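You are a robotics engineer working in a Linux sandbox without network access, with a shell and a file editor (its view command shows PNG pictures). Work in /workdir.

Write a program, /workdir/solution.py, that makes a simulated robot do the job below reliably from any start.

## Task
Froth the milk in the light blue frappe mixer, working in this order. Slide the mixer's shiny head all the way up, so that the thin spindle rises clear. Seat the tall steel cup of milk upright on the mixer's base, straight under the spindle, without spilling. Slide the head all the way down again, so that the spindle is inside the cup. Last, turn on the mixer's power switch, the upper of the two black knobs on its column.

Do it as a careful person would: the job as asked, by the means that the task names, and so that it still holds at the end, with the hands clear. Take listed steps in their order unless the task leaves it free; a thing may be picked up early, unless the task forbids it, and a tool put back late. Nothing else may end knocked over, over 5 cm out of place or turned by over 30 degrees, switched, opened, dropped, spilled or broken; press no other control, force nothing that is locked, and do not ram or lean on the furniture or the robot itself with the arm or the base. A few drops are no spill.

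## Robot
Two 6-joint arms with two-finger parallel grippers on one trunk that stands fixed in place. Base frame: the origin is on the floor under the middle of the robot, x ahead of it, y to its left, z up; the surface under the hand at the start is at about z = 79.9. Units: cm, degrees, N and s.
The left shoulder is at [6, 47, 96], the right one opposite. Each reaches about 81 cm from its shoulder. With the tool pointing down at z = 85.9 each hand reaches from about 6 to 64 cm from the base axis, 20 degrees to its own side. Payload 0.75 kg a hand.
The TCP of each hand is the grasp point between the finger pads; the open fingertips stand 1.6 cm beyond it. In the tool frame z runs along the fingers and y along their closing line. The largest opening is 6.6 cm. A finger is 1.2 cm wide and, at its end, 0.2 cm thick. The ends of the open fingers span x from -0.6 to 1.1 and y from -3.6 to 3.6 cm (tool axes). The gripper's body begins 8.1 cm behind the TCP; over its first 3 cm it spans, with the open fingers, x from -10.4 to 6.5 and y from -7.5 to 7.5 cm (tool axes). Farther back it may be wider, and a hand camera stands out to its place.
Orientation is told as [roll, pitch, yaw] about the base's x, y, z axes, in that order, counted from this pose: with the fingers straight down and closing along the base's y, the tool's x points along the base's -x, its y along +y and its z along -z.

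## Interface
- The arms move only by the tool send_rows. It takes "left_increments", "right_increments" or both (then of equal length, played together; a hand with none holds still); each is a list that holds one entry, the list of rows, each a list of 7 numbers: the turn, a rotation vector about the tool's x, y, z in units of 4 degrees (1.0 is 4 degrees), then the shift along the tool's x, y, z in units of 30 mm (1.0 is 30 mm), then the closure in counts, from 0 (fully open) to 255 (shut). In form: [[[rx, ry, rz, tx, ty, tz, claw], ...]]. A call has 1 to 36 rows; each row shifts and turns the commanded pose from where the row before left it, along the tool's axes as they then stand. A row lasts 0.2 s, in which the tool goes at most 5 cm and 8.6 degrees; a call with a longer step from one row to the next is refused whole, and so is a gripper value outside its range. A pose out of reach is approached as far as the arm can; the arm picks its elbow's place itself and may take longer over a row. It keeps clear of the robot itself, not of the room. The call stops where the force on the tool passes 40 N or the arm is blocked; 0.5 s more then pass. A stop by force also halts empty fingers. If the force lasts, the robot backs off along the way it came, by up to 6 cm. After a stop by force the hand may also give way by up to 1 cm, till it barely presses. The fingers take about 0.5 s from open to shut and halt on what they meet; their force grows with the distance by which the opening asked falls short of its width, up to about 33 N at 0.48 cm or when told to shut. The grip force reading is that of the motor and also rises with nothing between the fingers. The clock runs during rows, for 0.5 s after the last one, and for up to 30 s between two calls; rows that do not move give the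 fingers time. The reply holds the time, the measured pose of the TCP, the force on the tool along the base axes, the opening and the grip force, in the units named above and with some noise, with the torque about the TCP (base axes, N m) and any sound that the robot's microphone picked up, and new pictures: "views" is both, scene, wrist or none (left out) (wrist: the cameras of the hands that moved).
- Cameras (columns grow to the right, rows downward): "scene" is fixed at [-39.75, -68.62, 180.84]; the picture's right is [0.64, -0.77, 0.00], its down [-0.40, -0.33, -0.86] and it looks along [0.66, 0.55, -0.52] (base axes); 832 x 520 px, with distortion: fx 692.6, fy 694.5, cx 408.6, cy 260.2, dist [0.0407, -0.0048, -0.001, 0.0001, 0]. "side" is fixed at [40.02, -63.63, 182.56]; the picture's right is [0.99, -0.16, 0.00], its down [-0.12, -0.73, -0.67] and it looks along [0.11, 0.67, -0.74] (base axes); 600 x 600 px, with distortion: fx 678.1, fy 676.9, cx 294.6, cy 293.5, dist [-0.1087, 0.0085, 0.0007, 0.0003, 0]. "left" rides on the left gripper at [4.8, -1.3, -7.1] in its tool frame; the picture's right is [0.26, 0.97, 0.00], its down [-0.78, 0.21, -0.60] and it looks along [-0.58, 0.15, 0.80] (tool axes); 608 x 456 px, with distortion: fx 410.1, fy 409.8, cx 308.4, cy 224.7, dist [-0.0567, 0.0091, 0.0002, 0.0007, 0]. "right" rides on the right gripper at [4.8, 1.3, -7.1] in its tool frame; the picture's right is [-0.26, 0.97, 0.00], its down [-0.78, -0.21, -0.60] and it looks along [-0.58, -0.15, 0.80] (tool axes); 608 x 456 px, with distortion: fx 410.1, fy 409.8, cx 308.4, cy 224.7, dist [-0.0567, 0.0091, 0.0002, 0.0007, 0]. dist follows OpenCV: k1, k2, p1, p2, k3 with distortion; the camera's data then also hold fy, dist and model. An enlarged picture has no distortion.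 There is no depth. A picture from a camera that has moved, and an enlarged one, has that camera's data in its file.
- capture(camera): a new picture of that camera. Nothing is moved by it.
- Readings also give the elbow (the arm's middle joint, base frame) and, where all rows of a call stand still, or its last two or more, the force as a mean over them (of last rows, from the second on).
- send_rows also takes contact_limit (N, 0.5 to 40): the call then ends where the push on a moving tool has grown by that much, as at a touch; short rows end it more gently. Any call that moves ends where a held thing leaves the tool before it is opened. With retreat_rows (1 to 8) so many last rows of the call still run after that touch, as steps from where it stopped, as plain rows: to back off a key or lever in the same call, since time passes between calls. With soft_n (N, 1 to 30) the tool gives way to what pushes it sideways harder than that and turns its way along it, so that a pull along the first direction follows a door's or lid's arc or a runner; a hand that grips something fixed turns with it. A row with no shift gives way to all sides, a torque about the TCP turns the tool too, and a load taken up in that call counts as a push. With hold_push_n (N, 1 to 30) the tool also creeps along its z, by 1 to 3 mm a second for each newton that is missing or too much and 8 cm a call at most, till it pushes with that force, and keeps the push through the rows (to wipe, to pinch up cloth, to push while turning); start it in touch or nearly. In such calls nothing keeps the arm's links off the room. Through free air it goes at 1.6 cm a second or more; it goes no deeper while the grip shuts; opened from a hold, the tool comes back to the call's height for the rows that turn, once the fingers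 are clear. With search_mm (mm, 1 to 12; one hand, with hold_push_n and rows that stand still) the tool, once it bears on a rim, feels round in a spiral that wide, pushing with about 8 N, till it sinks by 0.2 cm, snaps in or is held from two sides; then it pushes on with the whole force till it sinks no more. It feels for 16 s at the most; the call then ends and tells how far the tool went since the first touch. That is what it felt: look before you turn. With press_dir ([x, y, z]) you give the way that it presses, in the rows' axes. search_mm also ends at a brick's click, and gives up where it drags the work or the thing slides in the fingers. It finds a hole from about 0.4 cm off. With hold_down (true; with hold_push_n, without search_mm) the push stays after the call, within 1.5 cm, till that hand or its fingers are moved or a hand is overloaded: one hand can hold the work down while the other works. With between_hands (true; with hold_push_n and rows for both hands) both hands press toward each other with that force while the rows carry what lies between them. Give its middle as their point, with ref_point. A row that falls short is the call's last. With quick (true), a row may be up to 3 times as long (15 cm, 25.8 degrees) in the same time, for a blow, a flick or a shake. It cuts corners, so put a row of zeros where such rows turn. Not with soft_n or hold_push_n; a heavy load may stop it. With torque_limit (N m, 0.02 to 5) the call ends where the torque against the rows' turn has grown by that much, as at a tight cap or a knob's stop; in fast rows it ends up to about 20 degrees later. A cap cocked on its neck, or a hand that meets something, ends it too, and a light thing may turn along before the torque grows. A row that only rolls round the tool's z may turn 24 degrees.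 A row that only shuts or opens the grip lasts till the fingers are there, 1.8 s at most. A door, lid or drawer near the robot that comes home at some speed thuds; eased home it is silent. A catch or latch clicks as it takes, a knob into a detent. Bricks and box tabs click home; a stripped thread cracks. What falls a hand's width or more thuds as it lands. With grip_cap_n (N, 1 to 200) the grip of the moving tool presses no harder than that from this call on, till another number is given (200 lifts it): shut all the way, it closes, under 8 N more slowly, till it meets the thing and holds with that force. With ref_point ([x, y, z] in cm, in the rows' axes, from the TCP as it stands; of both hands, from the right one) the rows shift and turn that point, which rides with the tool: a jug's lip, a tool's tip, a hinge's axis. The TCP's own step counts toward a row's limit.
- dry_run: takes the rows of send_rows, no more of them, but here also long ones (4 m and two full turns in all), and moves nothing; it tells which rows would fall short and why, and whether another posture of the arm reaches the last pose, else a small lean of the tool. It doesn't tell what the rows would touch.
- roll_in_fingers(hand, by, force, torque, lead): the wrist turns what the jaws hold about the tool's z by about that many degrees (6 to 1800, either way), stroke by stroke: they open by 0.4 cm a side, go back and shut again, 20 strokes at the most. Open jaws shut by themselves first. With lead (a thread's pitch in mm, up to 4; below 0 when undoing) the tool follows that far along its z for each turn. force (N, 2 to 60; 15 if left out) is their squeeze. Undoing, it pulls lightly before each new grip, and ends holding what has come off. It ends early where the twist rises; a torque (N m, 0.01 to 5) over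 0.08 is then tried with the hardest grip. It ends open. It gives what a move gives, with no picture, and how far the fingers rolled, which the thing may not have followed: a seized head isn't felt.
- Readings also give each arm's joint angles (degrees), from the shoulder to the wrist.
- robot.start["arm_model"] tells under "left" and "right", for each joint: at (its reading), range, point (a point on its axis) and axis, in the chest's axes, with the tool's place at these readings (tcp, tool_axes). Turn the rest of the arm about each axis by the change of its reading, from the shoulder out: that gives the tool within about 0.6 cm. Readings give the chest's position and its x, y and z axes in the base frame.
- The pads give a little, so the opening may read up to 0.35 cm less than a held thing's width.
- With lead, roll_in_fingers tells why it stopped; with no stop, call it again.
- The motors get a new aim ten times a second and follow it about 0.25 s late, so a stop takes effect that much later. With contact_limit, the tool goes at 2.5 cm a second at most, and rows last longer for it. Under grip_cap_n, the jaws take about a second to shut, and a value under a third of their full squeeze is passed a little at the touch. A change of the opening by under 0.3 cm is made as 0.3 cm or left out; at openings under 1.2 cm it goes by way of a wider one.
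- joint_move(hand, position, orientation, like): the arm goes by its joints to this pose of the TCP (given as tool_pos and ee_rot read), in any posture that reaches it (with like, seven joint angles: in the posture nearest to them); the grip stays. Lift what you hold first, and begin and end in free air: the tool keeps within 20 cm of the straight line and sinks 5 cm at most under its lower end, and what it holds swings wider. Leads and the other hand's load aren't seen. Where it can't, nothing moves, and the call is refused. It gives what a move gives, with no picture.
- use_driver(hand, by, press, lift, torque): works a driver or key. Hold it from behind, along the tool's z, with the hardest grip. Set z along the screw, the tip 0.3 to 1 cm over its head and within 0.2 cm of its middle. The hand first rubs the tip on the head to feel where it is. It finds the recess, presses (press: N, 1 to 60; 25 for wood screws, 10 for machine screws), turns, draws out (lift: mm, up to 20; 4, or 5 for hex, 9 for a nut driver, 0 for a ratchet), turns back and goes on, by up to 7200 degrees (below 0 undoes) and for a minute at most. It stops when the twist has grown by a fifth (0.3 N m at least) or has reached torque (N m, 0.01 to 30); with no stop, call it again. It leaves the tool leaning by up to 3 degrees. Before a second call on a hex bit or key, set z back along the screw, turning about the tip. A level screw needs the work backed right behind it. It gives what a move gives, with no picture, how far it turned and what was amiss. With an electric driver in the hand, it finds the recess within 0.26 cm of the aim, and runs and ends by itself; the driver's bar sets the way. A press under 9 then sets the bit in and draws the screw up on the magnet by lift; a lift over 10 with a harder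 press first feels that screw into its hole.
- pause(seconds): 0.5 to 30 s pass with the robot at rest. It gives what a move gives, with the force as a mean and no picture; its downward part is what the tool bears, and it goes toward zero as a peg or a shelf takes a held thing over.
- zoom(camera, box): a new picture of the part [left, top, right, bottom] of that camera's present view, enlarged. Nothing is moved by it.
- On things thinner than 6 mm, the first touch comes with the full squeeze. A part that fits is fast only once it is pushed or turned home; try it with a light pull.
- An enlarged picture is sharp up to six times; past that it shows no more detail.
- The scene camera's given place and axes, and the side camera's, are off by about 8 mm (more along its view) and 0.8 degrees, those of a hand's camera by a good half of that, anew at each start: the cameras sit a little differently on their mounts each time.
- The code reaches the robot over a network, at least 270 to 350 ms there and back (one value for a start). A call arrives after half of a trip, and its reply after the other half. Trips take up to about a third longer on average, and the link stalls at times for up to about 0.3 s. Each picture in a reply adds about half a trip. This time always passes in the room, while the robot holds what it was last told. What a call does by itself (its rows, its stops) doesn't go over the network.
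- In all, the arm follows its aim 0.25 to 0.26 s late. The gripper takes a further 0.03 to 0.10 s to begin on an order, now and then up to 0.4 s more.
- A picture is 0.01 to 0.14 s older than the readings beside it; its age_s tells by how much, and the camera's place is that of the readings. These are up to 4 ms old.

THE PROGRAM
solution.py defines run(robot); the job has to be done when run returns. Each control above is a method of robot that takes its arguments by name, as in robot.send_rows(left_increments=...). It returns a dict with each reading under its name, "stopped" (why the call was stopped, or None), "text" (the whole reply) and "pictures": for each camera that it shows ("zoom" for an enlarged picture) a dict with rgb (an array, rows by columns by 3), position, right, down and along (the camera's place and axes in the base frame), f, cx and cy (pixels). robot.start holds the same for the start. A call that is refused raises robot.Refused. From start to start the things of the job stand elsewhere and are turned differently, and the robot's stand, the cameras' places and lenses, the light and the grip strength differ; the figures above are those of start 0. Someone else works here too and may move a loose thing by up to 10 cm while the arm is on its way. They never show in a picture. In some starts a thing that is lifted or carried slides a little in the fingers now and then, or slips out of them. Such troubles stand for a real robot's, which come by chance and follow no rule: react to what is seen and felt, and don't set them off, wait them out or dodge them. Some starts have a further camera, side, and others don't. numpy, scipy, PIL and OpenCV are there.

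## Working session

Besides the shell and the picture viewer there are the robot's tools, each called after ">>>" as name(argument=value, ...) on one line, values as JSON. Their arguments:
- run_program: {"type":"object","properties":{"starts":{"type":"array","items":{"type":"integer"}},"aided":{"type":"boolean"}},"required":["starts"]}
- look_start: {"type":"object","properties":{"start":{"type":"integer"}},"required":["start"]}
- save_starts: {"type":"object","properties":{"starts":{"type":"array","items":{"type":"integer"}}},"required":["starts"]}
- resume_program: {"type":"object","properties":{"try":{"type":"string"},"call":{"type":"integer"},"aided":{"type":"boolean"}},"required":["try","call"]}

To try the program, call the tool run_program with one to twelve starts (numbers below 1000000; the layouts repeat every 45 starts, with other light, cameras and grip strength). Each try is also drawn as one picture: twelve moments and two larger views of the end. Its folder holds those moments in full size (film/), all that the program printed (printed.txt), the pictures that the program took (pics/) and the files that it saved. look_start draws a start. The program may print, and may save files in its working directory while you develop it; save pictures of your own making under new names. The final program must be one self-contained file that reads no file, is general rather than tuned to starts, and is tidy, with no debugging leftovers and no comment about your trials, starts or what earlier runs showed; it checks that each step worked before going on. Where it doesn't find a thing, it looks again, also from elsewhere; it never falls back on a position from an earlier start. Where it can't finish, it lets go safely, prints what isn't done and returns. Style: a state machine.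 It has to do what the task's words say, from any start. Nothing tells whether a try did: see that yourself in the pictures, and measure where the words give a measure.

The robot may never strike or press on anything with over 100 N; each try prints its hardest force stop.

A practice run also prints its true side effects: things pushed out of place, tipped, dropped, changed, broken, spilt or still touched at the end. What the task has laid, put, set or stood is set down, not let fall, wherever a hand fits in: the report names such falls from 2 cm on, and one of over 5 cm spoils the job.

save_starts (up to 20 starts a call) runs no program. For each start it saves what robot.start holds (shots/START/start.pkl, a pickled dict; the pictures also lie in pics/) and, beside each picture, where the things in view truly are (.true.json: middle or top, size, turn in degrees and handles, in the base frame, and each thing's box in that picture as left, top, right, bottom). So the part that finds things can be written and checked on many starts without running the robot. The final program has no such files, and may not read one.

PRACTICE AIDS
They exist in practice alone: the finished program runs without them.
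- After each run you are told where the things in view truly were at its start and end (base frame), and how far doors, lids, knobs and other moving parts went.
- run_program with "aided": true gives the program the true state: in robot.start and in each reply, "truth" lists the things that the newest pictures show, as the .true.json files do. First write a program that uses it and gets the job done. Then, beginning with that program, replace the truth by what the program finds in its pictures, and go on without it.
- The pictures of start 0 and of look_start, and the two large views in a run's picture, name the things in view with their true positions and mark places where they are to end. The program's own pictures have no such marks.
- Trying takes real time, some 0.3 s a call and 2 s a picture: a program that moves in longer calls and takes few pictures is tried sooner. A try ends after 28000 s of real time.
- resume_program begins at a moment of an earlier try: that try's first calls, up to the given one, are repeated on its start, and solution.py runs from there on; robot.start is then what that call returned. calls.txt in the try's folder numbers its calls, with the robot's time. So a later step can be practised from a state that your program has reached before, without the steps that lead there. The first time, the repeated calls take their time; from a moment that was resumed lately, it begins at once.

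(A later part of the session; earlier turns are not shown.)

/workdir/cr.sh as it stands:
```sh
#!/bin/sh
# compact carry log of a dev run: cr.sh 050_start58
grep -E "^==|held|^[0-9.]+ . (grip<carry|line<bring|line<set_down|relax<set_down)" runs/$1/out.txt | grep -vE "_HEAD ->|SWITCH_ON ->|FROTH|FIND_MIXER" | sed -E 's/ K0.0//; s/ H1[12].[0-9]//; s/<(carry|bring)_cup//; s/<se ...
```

```bash
cd /workdir && cat src/f_job.py
```

```text
# ---------------------------------------------------------------------------- the job

class State(enum.Enum):
    FIND_MIXER = "find the mixer"
    RAISE_HEAD = "raise the head"
    FIND_CUP = "find the cup"
    CARRY_CUP = "put the cup on the base"
    SEAT_CUP = "seat the cup under the spindle"
    LOWER_HEAD = "lower the head"
    SWITCH_ON = "turn on the power"
    FROTH = "let the milk froth"
    DONE = "done"


ATTEMPTS = {State.FIND_MIXER: 2, State.RAISE_HEAD: 5, State.FIND_CUP: 12, State.CARRY_CUP: 18,
            State.SEAT_CUP: 9, State.LOWER_HEAD: 4, State.SWITCH_ON: 9, State.FROTH: 3}
SEAT_TOLERANCE, SLIDE_TOLERANCE, HEAD_TOLERANCE, KNOB_TOLERANCE = 0.6, 0.7, 0.12, 5
FROTH_TIME = 15
EASY_REACH = 68
EMPTY = 0.1
ANY_ROLL = (0, -70, 70, -110, 110, -150, 150)


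class Job:
    """The state machine. Each state's method does its step, checks it and names the next state."""

    def __init__(self, robot):
        self.robot = robot
        self.arms = [Arm(robot, side) for side in SHOULDERS]
        self.cameras = [name for name in ("scene", "side") if name in robot.start["pictures"]]
        self.mixer_in = {}
        self.lift, self.stopped_short = 0.0, False
        self.cup, self.doubted = None, []
        self.votes = np.zeros(len(HANDLE_ANGLES))
        self.visits = dict.fromkeys(State, 0)

    def run(self):
        steps = {State.FIND_MIXER: self.find_mixer, State.RAISE_HEAD: self.raise_head,
                 State.FIND_CUP: self.find_cup, State.CARRY_CUP: self.carry_cup,
                 State.SEAT_CUP: self.seat_cup, State.LOWER_HEAD: self.lower_head,
                 State.SWITCH_ON: self.switch_on, State.FROTH: self.froth}
        state = State.FIND_MIXER
        try:
            while state is not State.DONE:
                self.visits[state] += 1
                if self.visits[state] > ATTEMPTS[state]:
                    raise GiveUp("it kept failing")
                try:
                    state = steps[state]()
                except Stopped:
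                    self.back_off()
            print("Done: the cup is seated, the head is down and the power is on.")
        except (GiveUp, self.robot.Refused) as trouble:
            left = list(State)[list(State).index(state):-1]
            print(f"Could not {state.value}: {trouble}. Not done: {', '.join(s.value for s in left)}.")
            if self.arm.claw == SHUT:
                self.back_off()
        for arm in self.arms:
            with contextlib.suppress(GiveUp, Stopped, self.robot.Refused):
                self.withdraw(arm)

    # What is where

    @property
    def handle(self):
        return HANDLE_ANGLES[self.votes.argmax()]

    @property
    def cup_on_base(self):
        return self.cup[2] > COUNTER

    def obstacles(self, cup=True, head=True, knob=True):
        parts = fixed_obstacles() + (head_obstacles(self.lift) if head else [])
        if knob:
            parts.append(solid(*(FIN + POWER_KNOB)))
        if cup and self.cup is not None:
            parts += cup_obstacle(self.cup, self.handle if self.votes.max() > 4 else None)
        elif cup:
            parts.append(solid([*WORKTOP[0], COUNTER], [*WORKTOP[1], COUNTER + CUP_HEIGHT]))
        return np.array(parts)

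    def screens(self):
        return head_boxes(self.lift) + ([] if self.cup is None else [cup_box(self.cup)])

    def look_at(self, arm, target, distance, pitch, swing=0, rolls=(0,)):
        room = 5 if arm.sightings else 10
        poses = arm.choose(viewpoints(arm, np.array(target), distance, pitch, swing, rolls),
                           self.obstacles(), FULL_OPENING, room)
        if poses:
            arm.travel(arm.joints_for(poses[0]), self.obstacles())
        if arm.claw:
            arm.grip(FULL_OPENING)
        return arm.look(self.screens())

    def zoom(self, camera, centre, radius):
        """An enlarged view from a fixed camera, placed in the mixer's frame; None if out of sight."""
        whole = View(self.robot.start["pictures"][camera])
        whole.pose = inv(self.mixer_in[camera]) @ whole.pose
        half = radius * whole.pixels_per_cm(centre)
        box = np.clip(whole.project(centre) + [[-half], [half]], 0, whole.size).astype(int)
        if (box[1] - box[0]).min() < half:
            return None
        view = View(self.robot.zoom(camera=camera, box=box.ravel().tolist())["pictures"]["zoom"])
        view.pose = inv(self.mixer_in[camera]) @ view.pose
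        return view

    def use(self, arm):
        """Hand the work to this arm: the other one makes room, and this one gets its bearings."""
        if arm is not self.arm:
            self.withdraw(self.arm)
        self.arm = arm
        outward = 1 if arm.side == "left" else -1
        for distance, pitch, swing, roll in ((50, 19, 0, 0), (42, 14, 25, -30), (42, 19, -20, 30),
                                             (34, 9, 0, 0), (56, 26, 0, 0)):
            if len(arm.sightings) < 4:
                self.look_at(arm, (4, -2, 16), distance, pitch, swing * outward, [roll * outward])
        return len(arm.sightings) >= 3

    def back_off(self):
        """Come clear of whatever has stopped the hand."""
        with contextlib.suppress(Stopped):
            self.arm.grip(max(self.arm.opening, RIM_OPENING))
            self.arm.line(backed(self.arm.pose, 6))

    def withdraw(self, arm):
        if arm.mixer is not None and abs(arm.goal - arm.home).max() > 3:
            arm.travel(arm.home, self.obstacles())

    def nearest_arm(self, point):
        return min(self.arms, key=lambda arm: arm.distance(point))

    def arms_in_turn(self):
        return sorted(self.arms, key=lambda arm: arm is not self.arm)

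    # Finding the mixer

    def find_mixer(self):
        for arm in self.arms:
            arm.find_mount()
        for camera in self.cameras:
            mixer = locate_mixer(View(self.robot.capture(camera=camera)["pictures"][camera]))
            if mixer is not None:
                self.mixer_in[camera] = mixer
        mixer = next(iter(self.mixer_in.values())) if self.mixer_in else self.sweep_for_mixer()
        if mixer is None:
            return State.FIND_MIXER
        for arm in self.arms:
            arm.expect_mixer(upright(mixer, mixer[2, 3]))
        if not self.use(self.nearest_arm(POWER_KNOB)):
            self.withdraw(self.arm)
            return State.FIND_MIXER
        for arm in self.arms:
            if arm is not self.arm:
                arm.expect_mixer(upright(self.arm.mixer, self.arm.mixer[2, 3]))
        return State.RAISE_HEAD

    def sweep_for_mixer(self):
        """Look round with the hands' cameras, close to the robot."""
        for arm in self.arms:
            mixer = None
            for swing in (35, 10, 60):
                inward = -np.sign(arm.shoulder[1]) * swing
                arm.follow([np.array([inward, -35, 110, 0, 70, 0])], 3)
                view = View(arm.picture())
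                view.mask_fingers(arm.finger_mount, arm.opening)
                mixer = locate_mixer(view, tilt=3)
                if mixer is not None:
                    break
            arm.follow([arm.home], 3)
            if mixer is not None:
                return mixer
        return None

    # The head

    def raise_head(self):
        return State.FIND_CUP if self.slide_head(HEAD_TRAVEL) else State.RAISE_HEAD

    def lower_head(self):
        if not self.slide_head(0.0):
            return State.LOWER_HEAD
        return State.SWITCH_ON if any(map(spindle_in_cup, self.head_views())) else State.RAISE_HEAD

    def head_views(self):
        for distance, swing in ((36, 0), (30, -20), (42, 20)):
            yield self.look_at(self.arm, (0, -2, 20 + self.lift / 2), distance, 10, swing)

    def measure_lift(self):
        score, lift = 0.2, None
        for seen in map(head_lift, self.head_views()):
            if seen[0] > score:
                score, lift = seen
            if score > 0.4:
                break
        if lift is None:
            raise GiveUp("the head is not to be seen")
        self.lift = float(np.clip(lift, 0, HEAD_TRAVEL))

    def slide_head(self, end):
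        """Take the head by its bar and slide it against its stop; True if it is then seen there.

        Friction can feel like the stop, so a head that looks a little short must stop twice in a row.
        """
        self.use(self.nearest_arm(POWER_KNOB))
        arm = self.arm
        poses = arm.choose(bar_options(arm, self.lift, end), self.obstacles(head=False), BAR_OPENING, 4)
        if not poses:
            raise GiveUp("the head's bar is out of reach")
        arm.travel(arm.joints_for(poses[0]), self.obstacles())
        arm.grip(BAR_OPENING)
        arm.line(backed(poses[1], 3))
        arm.settle(0.4)
        arm.line(poses[1], speed=1)
        stop_felt = 0.6 < arm.grip(0) < 2.6 and self.pull_bar(end)
        arm.relax()
        arm.grip(BAR_OPENING)
        arm.line(backed(arm.pose, 7))
        self.measure_lift()
        arrived = abs(self.lift - end) < HEAD_TOLERANCE * (2.5 if stop_felt and self.stopped_short else 1)
        self.stopped_short = stop_felt and not arrived
        return arrived

    def pull_bar(self, end):
        """Lead the held bar on in short steps, easing off sideways strain; True if it meets its stop."""
        arm, sense = self.arm, 1 if end > HEAD_TRAVEL / 2 else -1
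        lowest = arm.pose[:3, 3] - EZ * self.lift
        push, stalls = 14.0 * sense, 0
        for count in range(24):
            q, before = arm.measured, self.lift
            step = (np.clip(sense * (end - self.lift) + 1.2, 1.2, 2.4) + 0.5 * stalls) * sense
            arm.rest()
            with contextlib.suppress(Stopped):
                arm.glide([levered(arm, q, lowest + EZ * (self.lift + step))], 1, push=EZ * push)
            self.lift = arm.pose[2, 3] - lowest[2]
            gain = sense * (self.lift - before)
            if gain < 0.1 and count > 1 and sense * (end - self.lift) < 0.7:
                return True
            stalls = stalls + 1 if gain < 0.3 else 0
            if stalls >= 5 or abs(arm.measured).max() > WOUND_UP - 2:
                break
            push = np.clip(push + 6 * (arm.measured - q)[1], -24, 24)
            sideways = arm.read("contact_force") @ arm.mixer[:3, :3] * [1, 1, 0]
            lowest += 0.008 * sideways
        return False

    # The cup

    def find_cup(self):
        """Get a first idea of the cup's place, from the fixed cameras or else from the hands'."""
        last, self.cup = self.cup, None
        for view, area in self.cup_searches(last):
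            score, foot = find_cups(view, area)[0]
            if score > 0.58:
                self.cup, self.votes = foot, handle_votes(view, foot)
                return State.SEAT_CUP if self.cup_on_base else State.CARRY_CUP
        raise GiveUp("the cup is not to be seen")

    def cup_searches(self, last):
        for camera in self.mixer_in:
            view = self.zoom(camera, np.r_[WORKTOP.mean(0), 0], 48)
            for _, foot in find_cups(view, WORKTOP, 3) if view else ():
                close = self.zoom(camera, foot + EZ * 6, 12)
                if close:
                    yield close, square(foot, 3)
        spots = [(-18, 14, 4), (-4, 24, 4), (-24, 36, 4), (-28, 0, 4), (-6, -12, 4)]
        for spot in spots if last is None else [last + EZ * 7, *spots]:
            if self.use(self.nearest_arm(spot)):
                yield self.look_at(self.arm, spot, 42, 50, 0, ANY_ROLL), np.clip(square(spot, 28), *WORKTOP)

    def inspect_cup(self):
        """Measure the cup's place from close by; False if it is not there."""
        for distance, pitch, swing in ((26, 50, 0), (34, 50, 15), (26, 40, -15), (26, 50, 0)):
            view = self.look_at(self.arm, self.cup + EZ * 9, distance, pitch, swing, ANY_ROLL)
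            score, foot = find_cups(view, square(self.cup, 13))[0]
            if score < 0.6:
                continue
            moved = norm((foot - self.cup)[:2])
            self.votes = self.votes * (0.7 if moved < 2 else 0) + handle_votes(view, foot)
            self.cup = np.r_[foot[:2], support(foot)]
            if moved < 4:
                return True
        return False

    def plan_carry(self):
        """The arm that carries the cup next and its poses: onto the base, or else within reach."""
        carrier, seater = self.nearest_arm(self.cup), self.nearest_arm(SEAT)
        moves = []
        for arm in (seater, carrier):
            porch = min(PORCHES, key=arm.distance)
            if all(arm is nearest or arm.distance(place) < EASY_REACH
                   for place, nearest in ((self.cup, carrier), (porch, seater))):
                moves.append((arm, porch))

        def stretch(spot):
            return max(seater.distance(spot), carrier.distance(spot), 60) + norm(spot) / 9

        if not self.cup_on_base:
            moves += [(carrier, spot) for spot in sorted(RELAY_SPOTS, key=stretch)[:6]]
        for arm, end in moves:
            options = carry_options(arm, self.cup, end, self.handle)
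            poses = arm.choose(options, self.obstacles(cup=False), RIM_OPENING, 2)
            if poses:
                return arm, poses
        raise GiveUp("the cup is out of reach")

    def carry_cup(self):
        if not self.use(self.plan_carry()[0]) or not self.inspect_cup():
            return State.FIND_CUP
        arm, poses = self.plan_carry()
        if arm is not self.arm:
            return State.CARRY_CUP
        arm.travel(arm.joints_for(poses[0]), self.obstacles())
        arm.grip(RIM_OPENING)
        arm.line(poses[1])
        arm.settle()
        if not self.cup_has_stayed():
            arm.line(poses[0])
            return State.CARRY_CUP
        arm.line(poses[2], speed=0.7)
        too_high = arm.pose[2, 3] - poses[2][2, 3]
        if too_high < 0.6 and EMPTY < arm.grip(0) < 1.6:
            self.bring_cup([shifted(pose, EZ * too_high) for pose in poses[3:-3]])
        arm.grip(RIM_OPENING)
        arm.line(*off_the_rim(arm.pose), speed=1)
        return State.SEAT_CUP if self.cup_on_base else State.CARRY_CUP

    def cup_has_stayed(self):
        """A last look from just above the rim. A doubt about one place is raised only once."""
        score, foot = find_cups(self.arm.look(self.screens()), square(self.cup, 4))[0]
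        if any(norm(place - self.cup) < 0.8 for place in self.doubted + ([foot] if score > 0.5 else [])):
            return True
        self.doubted.append(self.cup)
        return False

    def measure_slide(self, held):
        """How far the cup, taken with its foot at this place in the hand, is seen to hang lower."""
        arm = self.arm
        score, drop = rim_drop(arm.glance(), at(arm.pose, FINGER_CORNERS[2]), at(arm.pose, held))
        return max(drop, 0.0) if score > 0.5 else 0.0

    def bring_cup(self, poses):
        """Carry the pinched cup through the poses for as long as it hardly slides; set it down."""
        arm, first = self.arm, self.arm.pose
        held, reached, firm = at(inv(first), self.cup), None, None
        standing, slid = self.measure_slide(held), 0.0
        for pose in poses:
            try:
                arm.line(shifted(pose, EZ * slid), speed=1.3, push=EZ * CUP_WEIGHT)
            except Stopped:
                if arm.opening > EMPTY and reached is not None and overhangs(at(arm.pose, held)):
                    with contextlib.suppress(Stopped):
                        arm.line(reached)
                break
            reached, firm = pose, firm or max(0.75 * arm.opening, EMPTY)
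            if arm.opening > firm:
                arm.settle(0.4)
            slid = max(self.measure_slide(held) - standing, 0.0)
            if arm.opening <= firm or slid > SLIDE_TOLERANCE:
                break
        foot = self.set_down(at(inv(first), self.cup - EZ * slid))
        turned = wrap(bearing(arm.pose[:, 1]) - bearing(first[:, 1]))
        self.cup, self.votes = np.r_[foot[:2], support(foot)], np.roll(self.votes, round(turned / 3))

    def set_down(self, held):
        """Stand the cup, its foot at this place in the hand, on its support; gives the foot's place."""
        arm = self.arm
        foot = self.lower_cup(held)
        for _ in range(2):
            off_base = (foot - np.clip(foot, *BASE)) * [1, 1, 0]
            caught_on_edge = foot[2] > COUNTER + 0.6 and 0 < norm(off_base) < CUP_RADIUS + 6
            if caught_on_edge and arm.opening > EMPTY:
                with contextlib.suppress(Stopped):
                    arm.line(shifted(arm.pose, 3 * unit(off_base) + 0.5 * EZ), speed=0.5)
                foot = self.lower_cup(held)
        arm.relax()
        return foot

    def lower_cup(self, held):
        """Lower the cup till it is down or sinks no more; gives its foot's place."""
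        arm, before = self.arm, np.inf
        foot = at(arm.pose, held)
        with contextlib.suppress(Stopped):
            while arm.opening > EMPTY and support(foot) + 0.15 < foot[2] < before - 0.12:
                arm.line(shifted(arm.pose_at(arm.goal), EZ * (support(foot) - foot[2] - 0.1)), speed=0.5)
                foot, before = at(arm.pose, held), foot[2]
        return at(arm.pose, held)

    def seat_cup(self):
        """Slide the cup over the base till it is seen under the spindle."""
        if not self.inspect_cup():
            return State.FIND_CUP
        if not self.cup_on_base:
            return State.CARRY_CUP
        if norm(self.cup - SEAT) < SEAT_TOLERANCE:
            return State.LOWER_HEAD
        for arm, opening in itertools.product(self.arms_in_turn(), PUSH_OPENINGS):
            options = push_options(self.cup, self.handle, opening)
            poses = arm.choose(options, self.obstacles(cup=False), opening, 1.5)
            if poses and self.use(arm):
                arm.travel(arm.joints_for(poses[0]), self.obstacles())
                arm.grip(opening)
                for pose, speed in zip(poses[1:], (1.5, 0.5, 0.5)):
                    arm.line(pose, speed=speed)
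                    arm.settle()
                arm.line(backed(poses[-1], 8))
                self.cup = SEAT
                return State.SEAT_CUP
        return State.LOWER_HEAD if norm(self.cup - SEAT) < 1.6 * SEAT_TOLERANCE else State.CARRY_CUP

    # The power switch

    def measure_knob(self):
        for distance, pitch, swing in ((26, 14, 0), (22, 19, 15), (30, 24, 25)):
            aside = max(18 - self.arm.facing(POWER_KNOB), 0)
            view = self.look_at(self.arm, POWER_KNOB - 3 * EZ, distance, pitch, swing + aside)
            contrast, angle = knob_angle(view)
            if contrast > 60:
                return angle
        raise GiveUp("the power knob is not to be seen")

    def plan_switch(self, angle):
        """The arm for the knob, its poses, its opening and its way of turning: rolling, or else sweeping."""
        ways = (roll_options, FIN_OPENING, self.roll_fin), (sweep_options, FULL_OPENING, self.sweep_fin)
        for (options, opening, work), arm in itertools.product(ways, self.arms_in_turn()):
            poses = arm.choose(options(angle), self.obstacles(knob=False), opening, 1.5)
            if poses:
                return arm, poses, opening, work
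        raise GiveUp("the power knob is out of reach")

    def switch_on(self):
        """Turn the power knob clockwise till it is seen at its stop."""
        angle = self.measure_knob()
        if angle > KNOB_TRAVEL - KNOB_TOLERANCE:
            return State.FROTH
        arm, poses, opening, work = self.plan_switch(angle)
        if arm is not self.arm:
            self.use(arm)
            return State.SWITCH_ON
        arm.grip(opening)
        arm.travel(arm.joints_for(poses[0]), self.obstacles())
        arm.line(backed(poses[1], 2.5))
        arm.settle()
        with contextlib.suppress(Stopped):
            arm.line(poses[1], speed=0.5)
        with contextlib.suppress(Stopped):
            work(poses[1], poses[-2])
        arm.relax()
        arm.grip(opening)
        arm.line(arm.pose @ inv(poses[-2]) @ poses[-1])
        return State.SWITCH_ON

    def roll_fin(self, first, last):
        """Pinch the fin and roll the hand from where it has come to rest."""
        arm = self.arm
        arm.relax()
        if 0.4 < arm.grip(0) < 2.2:
            arm.glide([arm.goal + arm.joints_for(last) - arm.joints_for(first)], 2.5)

    def sweep_fin(self, first, last):
        """Push harder bit by bit till the finger has come to the end of its stroke."""
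        way = unit((last - first)[:3, 3])
        for force in np.arange(0, 15, 1.5):
            self.arm.line(last, speed=0.5, push=force * way)
            if (last - self.arm.pose)[:3, 3] @ way < 0.2:
                break

    def froth(self):
        """Take the hand away and give the mixer its time."""
        self.withdraw(self.arm)
        self.robot.pause(seconds=FROTH_TIME)
        return State.DONE


def run(robot):
    Job(robot).run()
```

>>> run_program(starts=[2061,2060,2028], aided=true)

```text
start 2061: the program ran to its end; ended at 351 s after 159 calls; force stops 1, the hardest at 40 N; side effects: none; picture: runs/060_start2061/film.png
truly, at the start (base frame, cm): mixer head middle [61.9, 4.8, 106.7], slid to 12.0 (shut 0.0, open 12.0); tall mixer cup middle [39.3, 27.5, 85.5], turned 125.0 degrees; mixer cup stand top [60.9, 4.7, 82.8], turned -88.0 degrees; power switch of the frappe mixer middle [70.1, -4.5, 105.3], turned to 0.0 degrees (shut 0.0, open 90.0); juicer cover middle [47.7, 60.1, 117.3], turned to 0.0 degrees (shut 0.0, open 95.0); sparkling water key middle [51.8, -38.6, 114.3], slid to -0.0 (shut 0.0, open 0.4); power switch of the orange juicer middle [47.4, 46.3, 131.8], turned to 90.0 degrees (shut 0.0, open 90.0); juicer start key middle [47.8, 57.3, 131.8], slid to -0.0 (shut 0.0, open 0.4); still water key middle [51.5, -28.6, 114.3], slid to -0.0 (shut 0.0, open 0.4); right squeezing drum middle [57.9, 53.7, 118.8], turned to -0.0 degrees (shut 0.0, open 360.0); left squeezing drum middle [57.5, 67.7, 118.8], turned to -0.0 degrees (shut 0.0, open 360.0); power switch of the cream whipper middle [54.1, -69.0, 99.8], turned to 90.0 degrees (shut 0.0, open 90.0); soda gas valve middle [67.0, -49.1,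 113.8], turned to 0.0 degrees (shut 0.0, open 180.0); peel drawer middle [53.8, 70.5, 88.3], slid to 0.0 (shut 0.0, open 11.0); cream well lid middle [62.7, -75.3, 121.3], turned to -0.0 degrees (shut 0.0, open 88.0); cream key middle [55.2, -82.0, 108.3], slid to -0.0 (shut 0.0, open 0.4)
truly, at the end (base frame, cm): mixer head middle [61.9, 4.8, 106.7], slid to 12.0 (shut 0.0, open 12.0); tall mixer cup middle [62.2, 3.3, 88.5], turned 137.0 degrees; mixer cup stand top [60.9, 4.7, 82.8], turned -88.0 degrees; power switch of the frappe mixer middle [70.1, -4.5, 105.3], turned to 90.0 degrees (shut 0.0, open 90.0); juicer cover middle [47.7, 60.1, 117.3], turned to 0.0 degrees (shut 0.0, open 95.0); sparkling water key middle [51.8, -38.6, 114.3], slid to -0.0 (shut 0.0, open 0.4); power switch of the orange juicer middle [47.4, 46.3, 131.8], turned to 90.0 degrees (shut 0.0, open 90.0); juicer start key middle [47.8, 57.3, 131.8], slid to -0.0 (shut 0.0, open 0.4); still water key middle [51.5, -28.6, 114.3], slid to -0.0 (shut 0.0, open 0.4); right squeezing drum middle [57.9, 53.7, 118.8], turned to -0.0 degrees (shut 0.0, open 360.0); left squeezing drum middle [57.5, 67.7, 118.8], turned to -0.0 degrees (shut 0.0, open 360.0); power switch of the cream whipper middle [54.1, -69.0, 99.8], turned to 90.0 degrees (shut 0.0, open 90.0); soda gas valve middle [67.0, -49.1, 113.8], turned to 0.0 degrees (shut 0.0, open 180.0); cream well lid middle [62.7, -75.3, 121.3], turned to -0.0 degrees (shut 0.0, open 88.0); peel drawer middle [53.8, 70.5, 88.3], slid to 0.0 (shut 0.0, open 11.0); cream key middle [55.2, -82.0, 108.3], slid to -0.0 (shut 0.0, open 0.4)
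truly, parts that move: mixer head slides from 0 (shut) to 120 (open) mm: 120 at the start, -0 to 120 on the way, 120 at the end; power switch of the frappe mixer turns from 0 (shut) to 90 (open) degrees: 0 at the start, 0 to 90 on the way, 90 at the end; juicer cover turns from 0 (shut) to 95 (open) degrees: 0 at the start, 0 to 0 on the way, 0 at the end; sparkling water key slides from 0 (shut) to 4 (open) mm: -0 at the start, -0 to -0 on the way, -0 at the end; power switch of the orange juicer turns from 0 (shut) to 90 (open) degrees: 90 at the start, 90 to 90 on the way, 90 at the end; juicer start key slides from 0 (shut) to 4 (open) mm: -0 at the start, -0 to -0 on the way, -0 at the end; still water key slides from 0 (shut) to 4 (open) mm: -0 at the start, -0 to -0 on the way, -0 at the end; right squeezing drum turns from 0 (shut) to 360 (open) degrees: -0 at the start, -0 to -0 on the way, -0 at the end
Done: the cup is seated, the head is down and the power is on.
[1, 1, 1, 3, 2, 1, 2, 1, 0] stops 1

start 2060: the program ran to its end; ended at 307 s after 139 calls; force stops 0; side effects: none; picture: runs/060_start2060/film.png
truly, at the start (base frame, cm): mixer head middle [63.8, -9.8, 107.2], slid to 12.0 (shut 0.0, open 12.0); tall mixer cup middle [61.9, 14.1, 86.0], turned -29.0 degrees; mixer cup stand top [62.8, -9.8, 83.3], turned -93.0 degrees; power switch of the frappe mixer middle [71.2, -19.7, 105.8], turned to 0.0 degrees (shut 0.0, open 90.0); sparkling water key middle [50.4, -52.3, 114.8], slid to -0.0 (shut 0.0, open 0.4); still water key middle [50.8, -42.3, 114.8], slid to -0.0 (shut 0.0, open 0.4); juicer cover middle [53.9, 46.4, 117.7], turned to 0.0 degrees (shut 0.0, open 95.0); juicer start key middle [53.7, 43.7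, 132.3], slid to -0.0 (shut 0.0, open 0.4); power switch of the orange juicer middle [52.5, 32.7, 132.3], turned to 90.0 degrees (shut 0.0, open 90.0); right squeezing drum middle [63.5, 39.2, 119.3], turned to -0.0 degrees (shut 0.0, open 360.0); left squeezing drum middle [64.2, 53.2, 119.3], turned to -0.0 degrees (shut 0.0, open 360.0); white-lidded ginseng canister middle [36.8, 77.5, 88.5], turned -93.0 degrees; peel drawer middle [60.7, 56.4, 88.8], slid to 0.0 (shut 0.0, open 11.0); power switch of the cream whipper middle [50.3, -82.8, 100.3], turned to 90.0 degrees (shut 0.0, open 90.0)
truly, at the end (base frame, cm): mixer head middle [63.8, -9.8, 107.2], slid to 12.0 (shut 0.0, open 12.0); tall mixer cup middle [63.2, -8.2, 89.0], turned -105.0 degrees; mixer cup stand top [62.8, -9.8, 83.3], turned -93.0 degrees; power switch of the frappe mixer middle [71.2, -19.7, 105.8], turned to 90.0 degrees (shut 0.0, open 90.0); sparkling water key middle [50.4, -52.3, 114.8], slid to -0.0 (shut 0.0, open 0.4); still water key middle [50.8, -42.3, 114.8], slid to -0.0 (shut 0.0, open 0.4); juicer cover middle [53.9, 46.4, 117.7], turned to 0.0 degrees (shut 0.0, open 95.0); juicer start key middle [53.7, 43.7, 132.3], slid to -0.0 (shut 0.0, open 0.4); power switch of the orange juicer middle [52.5, 32.7, 132.3], turned to 90.0 degrees (shut 0.0, open 90.0); right squeezing drum middle [63.5, 39.2, 119.3], turned to -0.0 degrees (shut 0.0, open 360.0); left squeezing drum middle [64.2, 53.2, 119.3], turned to -0.0 degrees (shut 0.0, open 360.0); white-lidded ginseng canister middle [36.8, 77.5, 88.5], turned -93.0 degrees; peel drawer middle [60.7, 56.4, 88.8], slid to 0.0 (shut 0.0, open 11.0); power switch of the cream whipper middle [50.3, -82.8, 100.3], turned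 to 90.0 degrees (shut 0.0, open 90.0)
truly, parts that move: mixer head slides from 0 (shut) to 120 (open) mm: 120 at the start, -0 to 120 on the way, 120 at the end; power switch of the frappe mixer turns from 0 (shut) to 90 (open) degrees: 0 at the start, 0 to 90 on the way, 90 at the end; sparkling water key slides from 0 (shut) to 4 (open) mm: -0 at the start, -0 to -0 on the way, -0 at the end; still water key slides from 0 (shut) to 4 (open) mm: -0 at the start, -0 to -0 on the way, -0 at the end; juicer cover turns from 0 (shut) to 95 (open) degrees: 0 at the start, 0 to 0 on the way, 0 at the end; juicer start key slides from 0 (shut) to 4 (open) mm: -0 at the start, -0 to -0 on the way, -0 at the end; power switch of the orange juicer turns from 0 (shut) to 90 (open) degrees: 90 at the start, 90 to 90 on the way, 90 at the end; right squeezing drum turns from 0 (shut) to 360 (open) degrees: -0 at the start, -0 to -0 on the way, -0 at the end
Done: the cup is seated, the head is down and the power is on.
[1, 1, 1, 2, 2, 1, 2, 1, 0] stops 0

start 2028: the program ran to its end; ended at 345 s after 156 calls; force stops 3, the hardest at 40 N; side effects: none; picture: runs/060_start2028/film.png
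truly, at the start (base frame, cm): mixer head middle [61.8, -4.3, 107.5], slid to 12.0 (shut 0.0, open 12.0); tall mixer cup middle [64.6, 11.9, 86.4], turned -58.0 degrees; mixer cup stand top [60.8, -4.4, 83.6], turned -88.0 degrees; power switch of the frappe mixer middle [70.0, -13.6, 106.1], turned to 0.0 degrees (shut 0.0, open 90.0); juicer cover middle [47.6, 51.0, 118.1], turned to 0.0 degrees (shut 0.0, open 95.0); sparkling water key middle [51.7, -47.7, 115.1], slid to -0.0 (shut 0.0, open 0.4); still water key middle [51.3, -37.7, 115.1], slid to -0.0 (shut 0.0, open 0.4); juicer start key middle [47.7, 48.3, 132.6], slid to -0.0 (shut 0.0, open 0.4); power switch of the orange juicer middle [47.3, 37.2, 132.6], turned to 90.0 degrees (shut 0.0, open 90.0); right squeezing drum middle [57.8, 44.6, 119.6], turned to -0.0 degrees (shut 0.0, open 360.0); left squeezing drum middle [57.3, 58.6, 119.6], turned to -0.0 degrees (shut 0.0, open 360.0); peel drawer middle [53.6, 61.4, 89.1], slid to 0.0 (shut 0.0, open 11.0); power switch of the cream whipper middle [54.0, -78.1, 100.6], turned to 90.0 degrees (shut 0.0, open 90.0); white-lidded ginseng canister middle [28.1, 80.7, 88.8], turned -88.0 degrees
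truly, at the end (base frame, cm): mixer head middle [61.8, -4.3, 107.5], slid to 12.0 (shut 0.0, open 12.0); tall mixer cup middle [61.6, -3.0, 89.4], turned -119.0 degrees; mixer cup stand top [60.8, -4.4, 83.6], turned -88.0 degrees; power switch of the frappe mixer middle [70.0, -13.6, 106.1], turned to 89.7 degrees (shut 0.0, open 90.0); juicer cover middle [47.6, 51.0, 118.1], turned to 0.0 degrees (shut 0.0, open 95.0); sparkling water key middle [51.7, -47.7, 115.1], slid to -0.0 (shut 0.0, open 0.4); still water key middle [51.3, -37.7, 115.1], slid to -0.0 (shut 0.0, open 0.4); juicer start key middle [47.7, 48.3, 132.6], slid to -0.0 (shut 0.0, open 0.4); power switch of the orange juicer middle [47.3, 37.2, 132.6], turned to 90.0 degrees (shut 0.0, open 90.0); right squeezing drum middle [57.8, 44.6, 119.6], turned to -0.0 degrees (shut 0.0, open 360.0); left squeezing drum middle [57.3, 58.6, 119.6], turned to -0.0 degrees (shut 0.0, open 360.0); peel drawer middle [53.6, 61.4, 89.1], slid to 0.0 (shut 0.0, open 11.0); power switch of the cream whipper middle [54.0, -78.1, 100.6], turned to 90.0 degrees (shut 0.0, open 90.0); white-lidded ginseng canister middle [28.1, 80.7, 88.8], turned -88.0 degrees
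truly, parts that move: mixer head slides from 0 (shut) to 120 (open) mm: 120 at the start, -0 to 120 on the way, 120 at the end; power switch of the frappe mixer turns from 0 (shut) to 90 (open) degrees: 0 at the start, 0 to 90 on the way, 89.7 at the end; juicer cover turns from 0 (shut) to 95 (open) degrees: 0 at the start, 0 to 0 on the way, 0 at the end; sparkling water key slides from 0 (shut) to 4 (open) mm: -0 at the start, -0 to -0 on the way, -0 at the end; still water key slides from 0 (shut) to 4 (open) mm: -0 at the start, -0 to -0 on the way, -0 at the end; juicer start key slides from 0 (shut) to 4 (open) mm: -0 at the start, -0 to -0 on the way, -0 at the end; power switch of the orange juicer turns from 0 (shut) to 90 (open) degrees: 90 at the start, 90 to 90 on the way, 90 at the end; right squeezing drum turns from 0 (shut) to 360 (open) degrees: -0 at the start, -0 to -0 on the way, -0 at the end
Done: the cup is seated, the head is down and the power is on.
[1, 1, 1, 3, 2, 1, 2, 1, 0] stops 3
```

```bash
cd /workdir && for s in 2061 2060 2028; do echo "#### $s"; ./cr.sh 060_start$s; done
```

```text
#### 2061
== FIND_CUP -> CARRY_CUP
l grip [-29.2 25.8 13.2] e0.  w 2.81 C[-21.9 24.8 -3. ] t0 h-56
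l grip [-22.1 28.7 7.1] e0.  w 0.77 C[-21.9 25. -2.8] t2 h-57 | 0.60 0.15
l line [-22.1 28.9 8.4] e-0.1 w 0.42 C[-20.3 25.5 -1.3] t16 h-44 | 0.73 1.10
l relax_d [-22.2 28.8 8.1] e0. w 0.42 C[-20.3 25.3 -1.5] t16 h-44
l grip [-22.1 28.8 8.2] e0. w 2.82 C[-19.7 25.6 -2.1] t10 h-41
== CARRY_CUP -> CARRY_CUP
l grip [-26.6 22.5 13.3] e0.1 w 2.81 C[-20. 26. -3.] t0 h-38
l grip [-18.9 23.5 7.5] e0.2 w 0.78 C[-20.2 26. -3. ] t0 h-35 | 0.68 0.15
l line [-18.9 23.8 8.7] e-0.2 w 0.78 C[-20.1 26.4 -1.8] t1 h-35 | 0.68 0.30
l line [-16.5 4.3 9.5] e0.4 w 0.44 C[-14.8 7.3 -0.8] t16 h-70 | 0.73 1.00
l relax_d [-16.6 4.1 8.3] e-0. w 0.44 C[-14.8 7.1 -2. ] t16 h-71
l grip [-16.5 4.1 8.4] e0.1 w 2.84 C[-14.2 6.7 -2.3] t10 h-75
== CARRY_CUP -> CARRY_CUP
l grip [-18.1 13.6 13.1] e-0.1 w 2.81 C[-14.5 6.5 -3. ] t0 h-77
l grip [-11.6 8.6 7.7] e0.4 w 0.66 C[-13.9 6.1 -2.8] t2 h-69 | 0.66 0.15
l line [-11.9 8.8 8.6] e-0.5 w 0.44 C[-13.9 5.9 -1.8] t6 h-63 | 0.70 0.25
l line [-13.9 8.3 8.9] e-0.2 w 0.44 C[-15.9 5.4 -1.5] t6 h-64 | 0.69 0.30
l line [-14. 8.4 11.4] e-0.1 w 0.44 C[-16.1 5.5 1. ] t6 h-64 | 0.69 0.20
l line [-1.9 6.8 11.6] e0.7 w 0.44 C[-3.7 3.8 1.2] t6 h-57 | 0.70 0.70
l relax_d [-1.8 6.8 10.9] e0. w 0.44 C[-3.6 3.7 0.7] t7 h-58
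l grip [-1.8 6.8 10.9] e-0.  w 2.84 C[-3.5 3.9 -0. ] t0 h-47
== CARRY_CUP -> SEAT_CUP
== SEAT_CUP -> SEAT_CUP
== SEAT_CUP -> LOWER_HEAD
#### 2060
== FIND_CUP -> CARRY_CUP
l grip [-8.2 24.9 13.7] e0.4 w 2.81 C[-0.4 23.1 -3. ] t0 h153
l grip [-1.7 20. 7.8] e0.2 w 0.74 C[-0.7 23.1 -2.8] t2 h157 | 0.50 0.30
l line [-1.8 20. 8.6] e-0.5 w 0.37 C[0.6 22.9 -2.1] t11 h143 | 0.66 0.70
l line [-18.3 12.3 9.9] e0.4 w 0.37 C[-15.2 14.5 -0.8] t11 h129 | 0.70 0.80
l line [-24.3 5.8 9.6] e0.  w 0.37 C[-21. 7.7 -1. ] t11 h120 | 0.70 0.80
l relax_d [-24.3 5.5 8.3] e-0. w 0.37 C[-21.1 7.3 -2.5] t11 h120
l grip [-24.3 5.5 8.4] e0. w 2.77 C[-20.8 6.9 -2.8] t6 h116
== CARRY_CUP -> CARRY_CUP
r grip [-23.2 -0.7 13.5] e0.2 w 2.81 C[-20.9 6.6 -3. ] t0 h111
r grip [-17.9 5. 7.5] e0.2 w 0.67 C[-20.5 6.7 -2.8] t1 h110 | 0.73 0.20
r line [-17.9 4.9 8.7] e-0.3 w 0.44 C[-20.4 7.3 -1.5] t7 h103 | 0.73 0.60
r line [-13.7 -3.5 9.4] e0.1 w 0.44 C[-15.8 -0.7 -0.8] t7 h94 | 0.76 0.50
r line [-13.7 -3.6 11.5] e-0.1 w 0.44 C[-15.9 -0.8 1.2] t8 h94 | 0.76 0.55
r line [-2. -7. 11.5] e0.4 w 0.44 C[-3.7 -4. 1.4] t8 h84 | 0.77 0.65
r relax_d [-2. -7.2 11. ] e-0. w 0.44 C[-3.7 -4.1 1. ] t8 h84
r grip [-2. -7.2 11. ] e0. w 2.81 C[-3.6 -4. -0. ] t0 h76
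== CARRY_CUP -> SEAT_CUP
== SEAT_CUP -> SEAT_CUP
== SEAT_CUP -> LOWER_HEAD
#### 2028
== FIND_CUP -> CARRY_CUP
l grip [-2.7 17.1 13.6] e0.3 w 2.8 C[5.1 14.7 -2.9] t0 h120
l grip [3.4 11.9 7.7] e0.1 w 0.8 C[4.9 14.8 -2.8] t1 h124 | 0.57 0.35
l line [3.5 11.8 9.2] e0. w 0.42 C[6.7 14.3 -1.2] t15 h109 stopped in row 5 (left hand): the force on the tool passed its limit at 40 N (the readings are from after the stop) | 0.64 0.90
l line [3.2 11.9 8.6] e0. w 0.42 C[6.4 14.4 -1.8] t15 h109 stopped in row 3 (left hand): the force on the tool passed its limit at 40 N (the readings are from after the stop)
l line [2.7 11.8 8.4] e0. w 0.42 C[6. 14.3 -2.1] t15 h109 stopped in row 4 (left hand): the force on the tool passed its limit at 40 N (the readings are from after the stop)
l line [-17.9 12.6 9.1] e-0.5 w 0.42 C[-14.2 14.5 -1.3] t15 h97 | 0.66 0.90
l line [-21.3 2.9 9.5] e-0. w 0.42 C[-17.5 4.4 -0.8] t14 h87 | 0.67 0.80
l relax_d [-20.9 2.7 8.3] e0.2 w 0.42 C[-17. 4.2 -2.1] t15 h87
l grip [-20.8 2.7 8.3] e0.2 w 2.83 C[-16.7 4.1 -2.4] t11 h85
== CARRY_CUP -> CARRY_CUP
r grip [-20.7 -4.1 12.6] e-0.6 w 2.8 C[-17.4 3. -2.9] t0 h64
r grip [-14.7 1.2 7.5] e0.2 w 0.7 C[-17.2 3.1 -2.9] t0 h62 | 0.76 -0.05
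r line [-14.7 1.1 8.7] e-0.2 w 0.45 C[-16.1 4.5 -1.3] t19 h52 | 0.79 1.25
r relax_d [-14.7 1.2 8.7] e0. w 0.45 C[-16.2 4.5 -1.3] t19 h52
r grip [-14.6 1.2 8.8] e0.1 w 2.83 C[-15. 4.8 -2.1] t9 h43
== CARRY_CUP -> CARRY_CUP
r grip [-21.5 0.1 12.8] e-0.5 w 2.8 C[-14.9 4.2 -2.9] t0 h34
r grip [-17. 6.9 7.5] e0.2 w 0.73 C[-15. 4.6 -2.8] t1 h36 | 0.67 0.30
r line [-17.2 6.7 8.7] e-0.1 w 0.45 C[-13.8 5.6 -1.2] t18 h48 | 0.73 0.75
r line [-18.5 1.3 9.2] e-0.1 w 0.45 C[-15.1 0.1 -0.8] t18 h45 | 0.73 0.90
r line [-18.5 1.2 11.6] e-0.2 w 0.45 C[-15.2 -0. 1.7] t18 h46 | 0.73 0.90
r line [-6.1 -1.4 11.5] e0.2 w 0.45 C[-3. -3.2 1.6] t18 h36 | 0.74 0.85
r relax_d [-6. -1.2 11.4] e-0. w 0.45 C[-2.9 -3. 1.6] t18 h37
r grip [-6. -1.2 11.4] e0. w 2.83 C[-2.5 -2.4 1.1] t12 h41
== CARRY_CUP -> SEAT_CUP
== SEAT_CUP -> SEAT_CUP
== SEAT_CUP -> LOWER_HEAD
```

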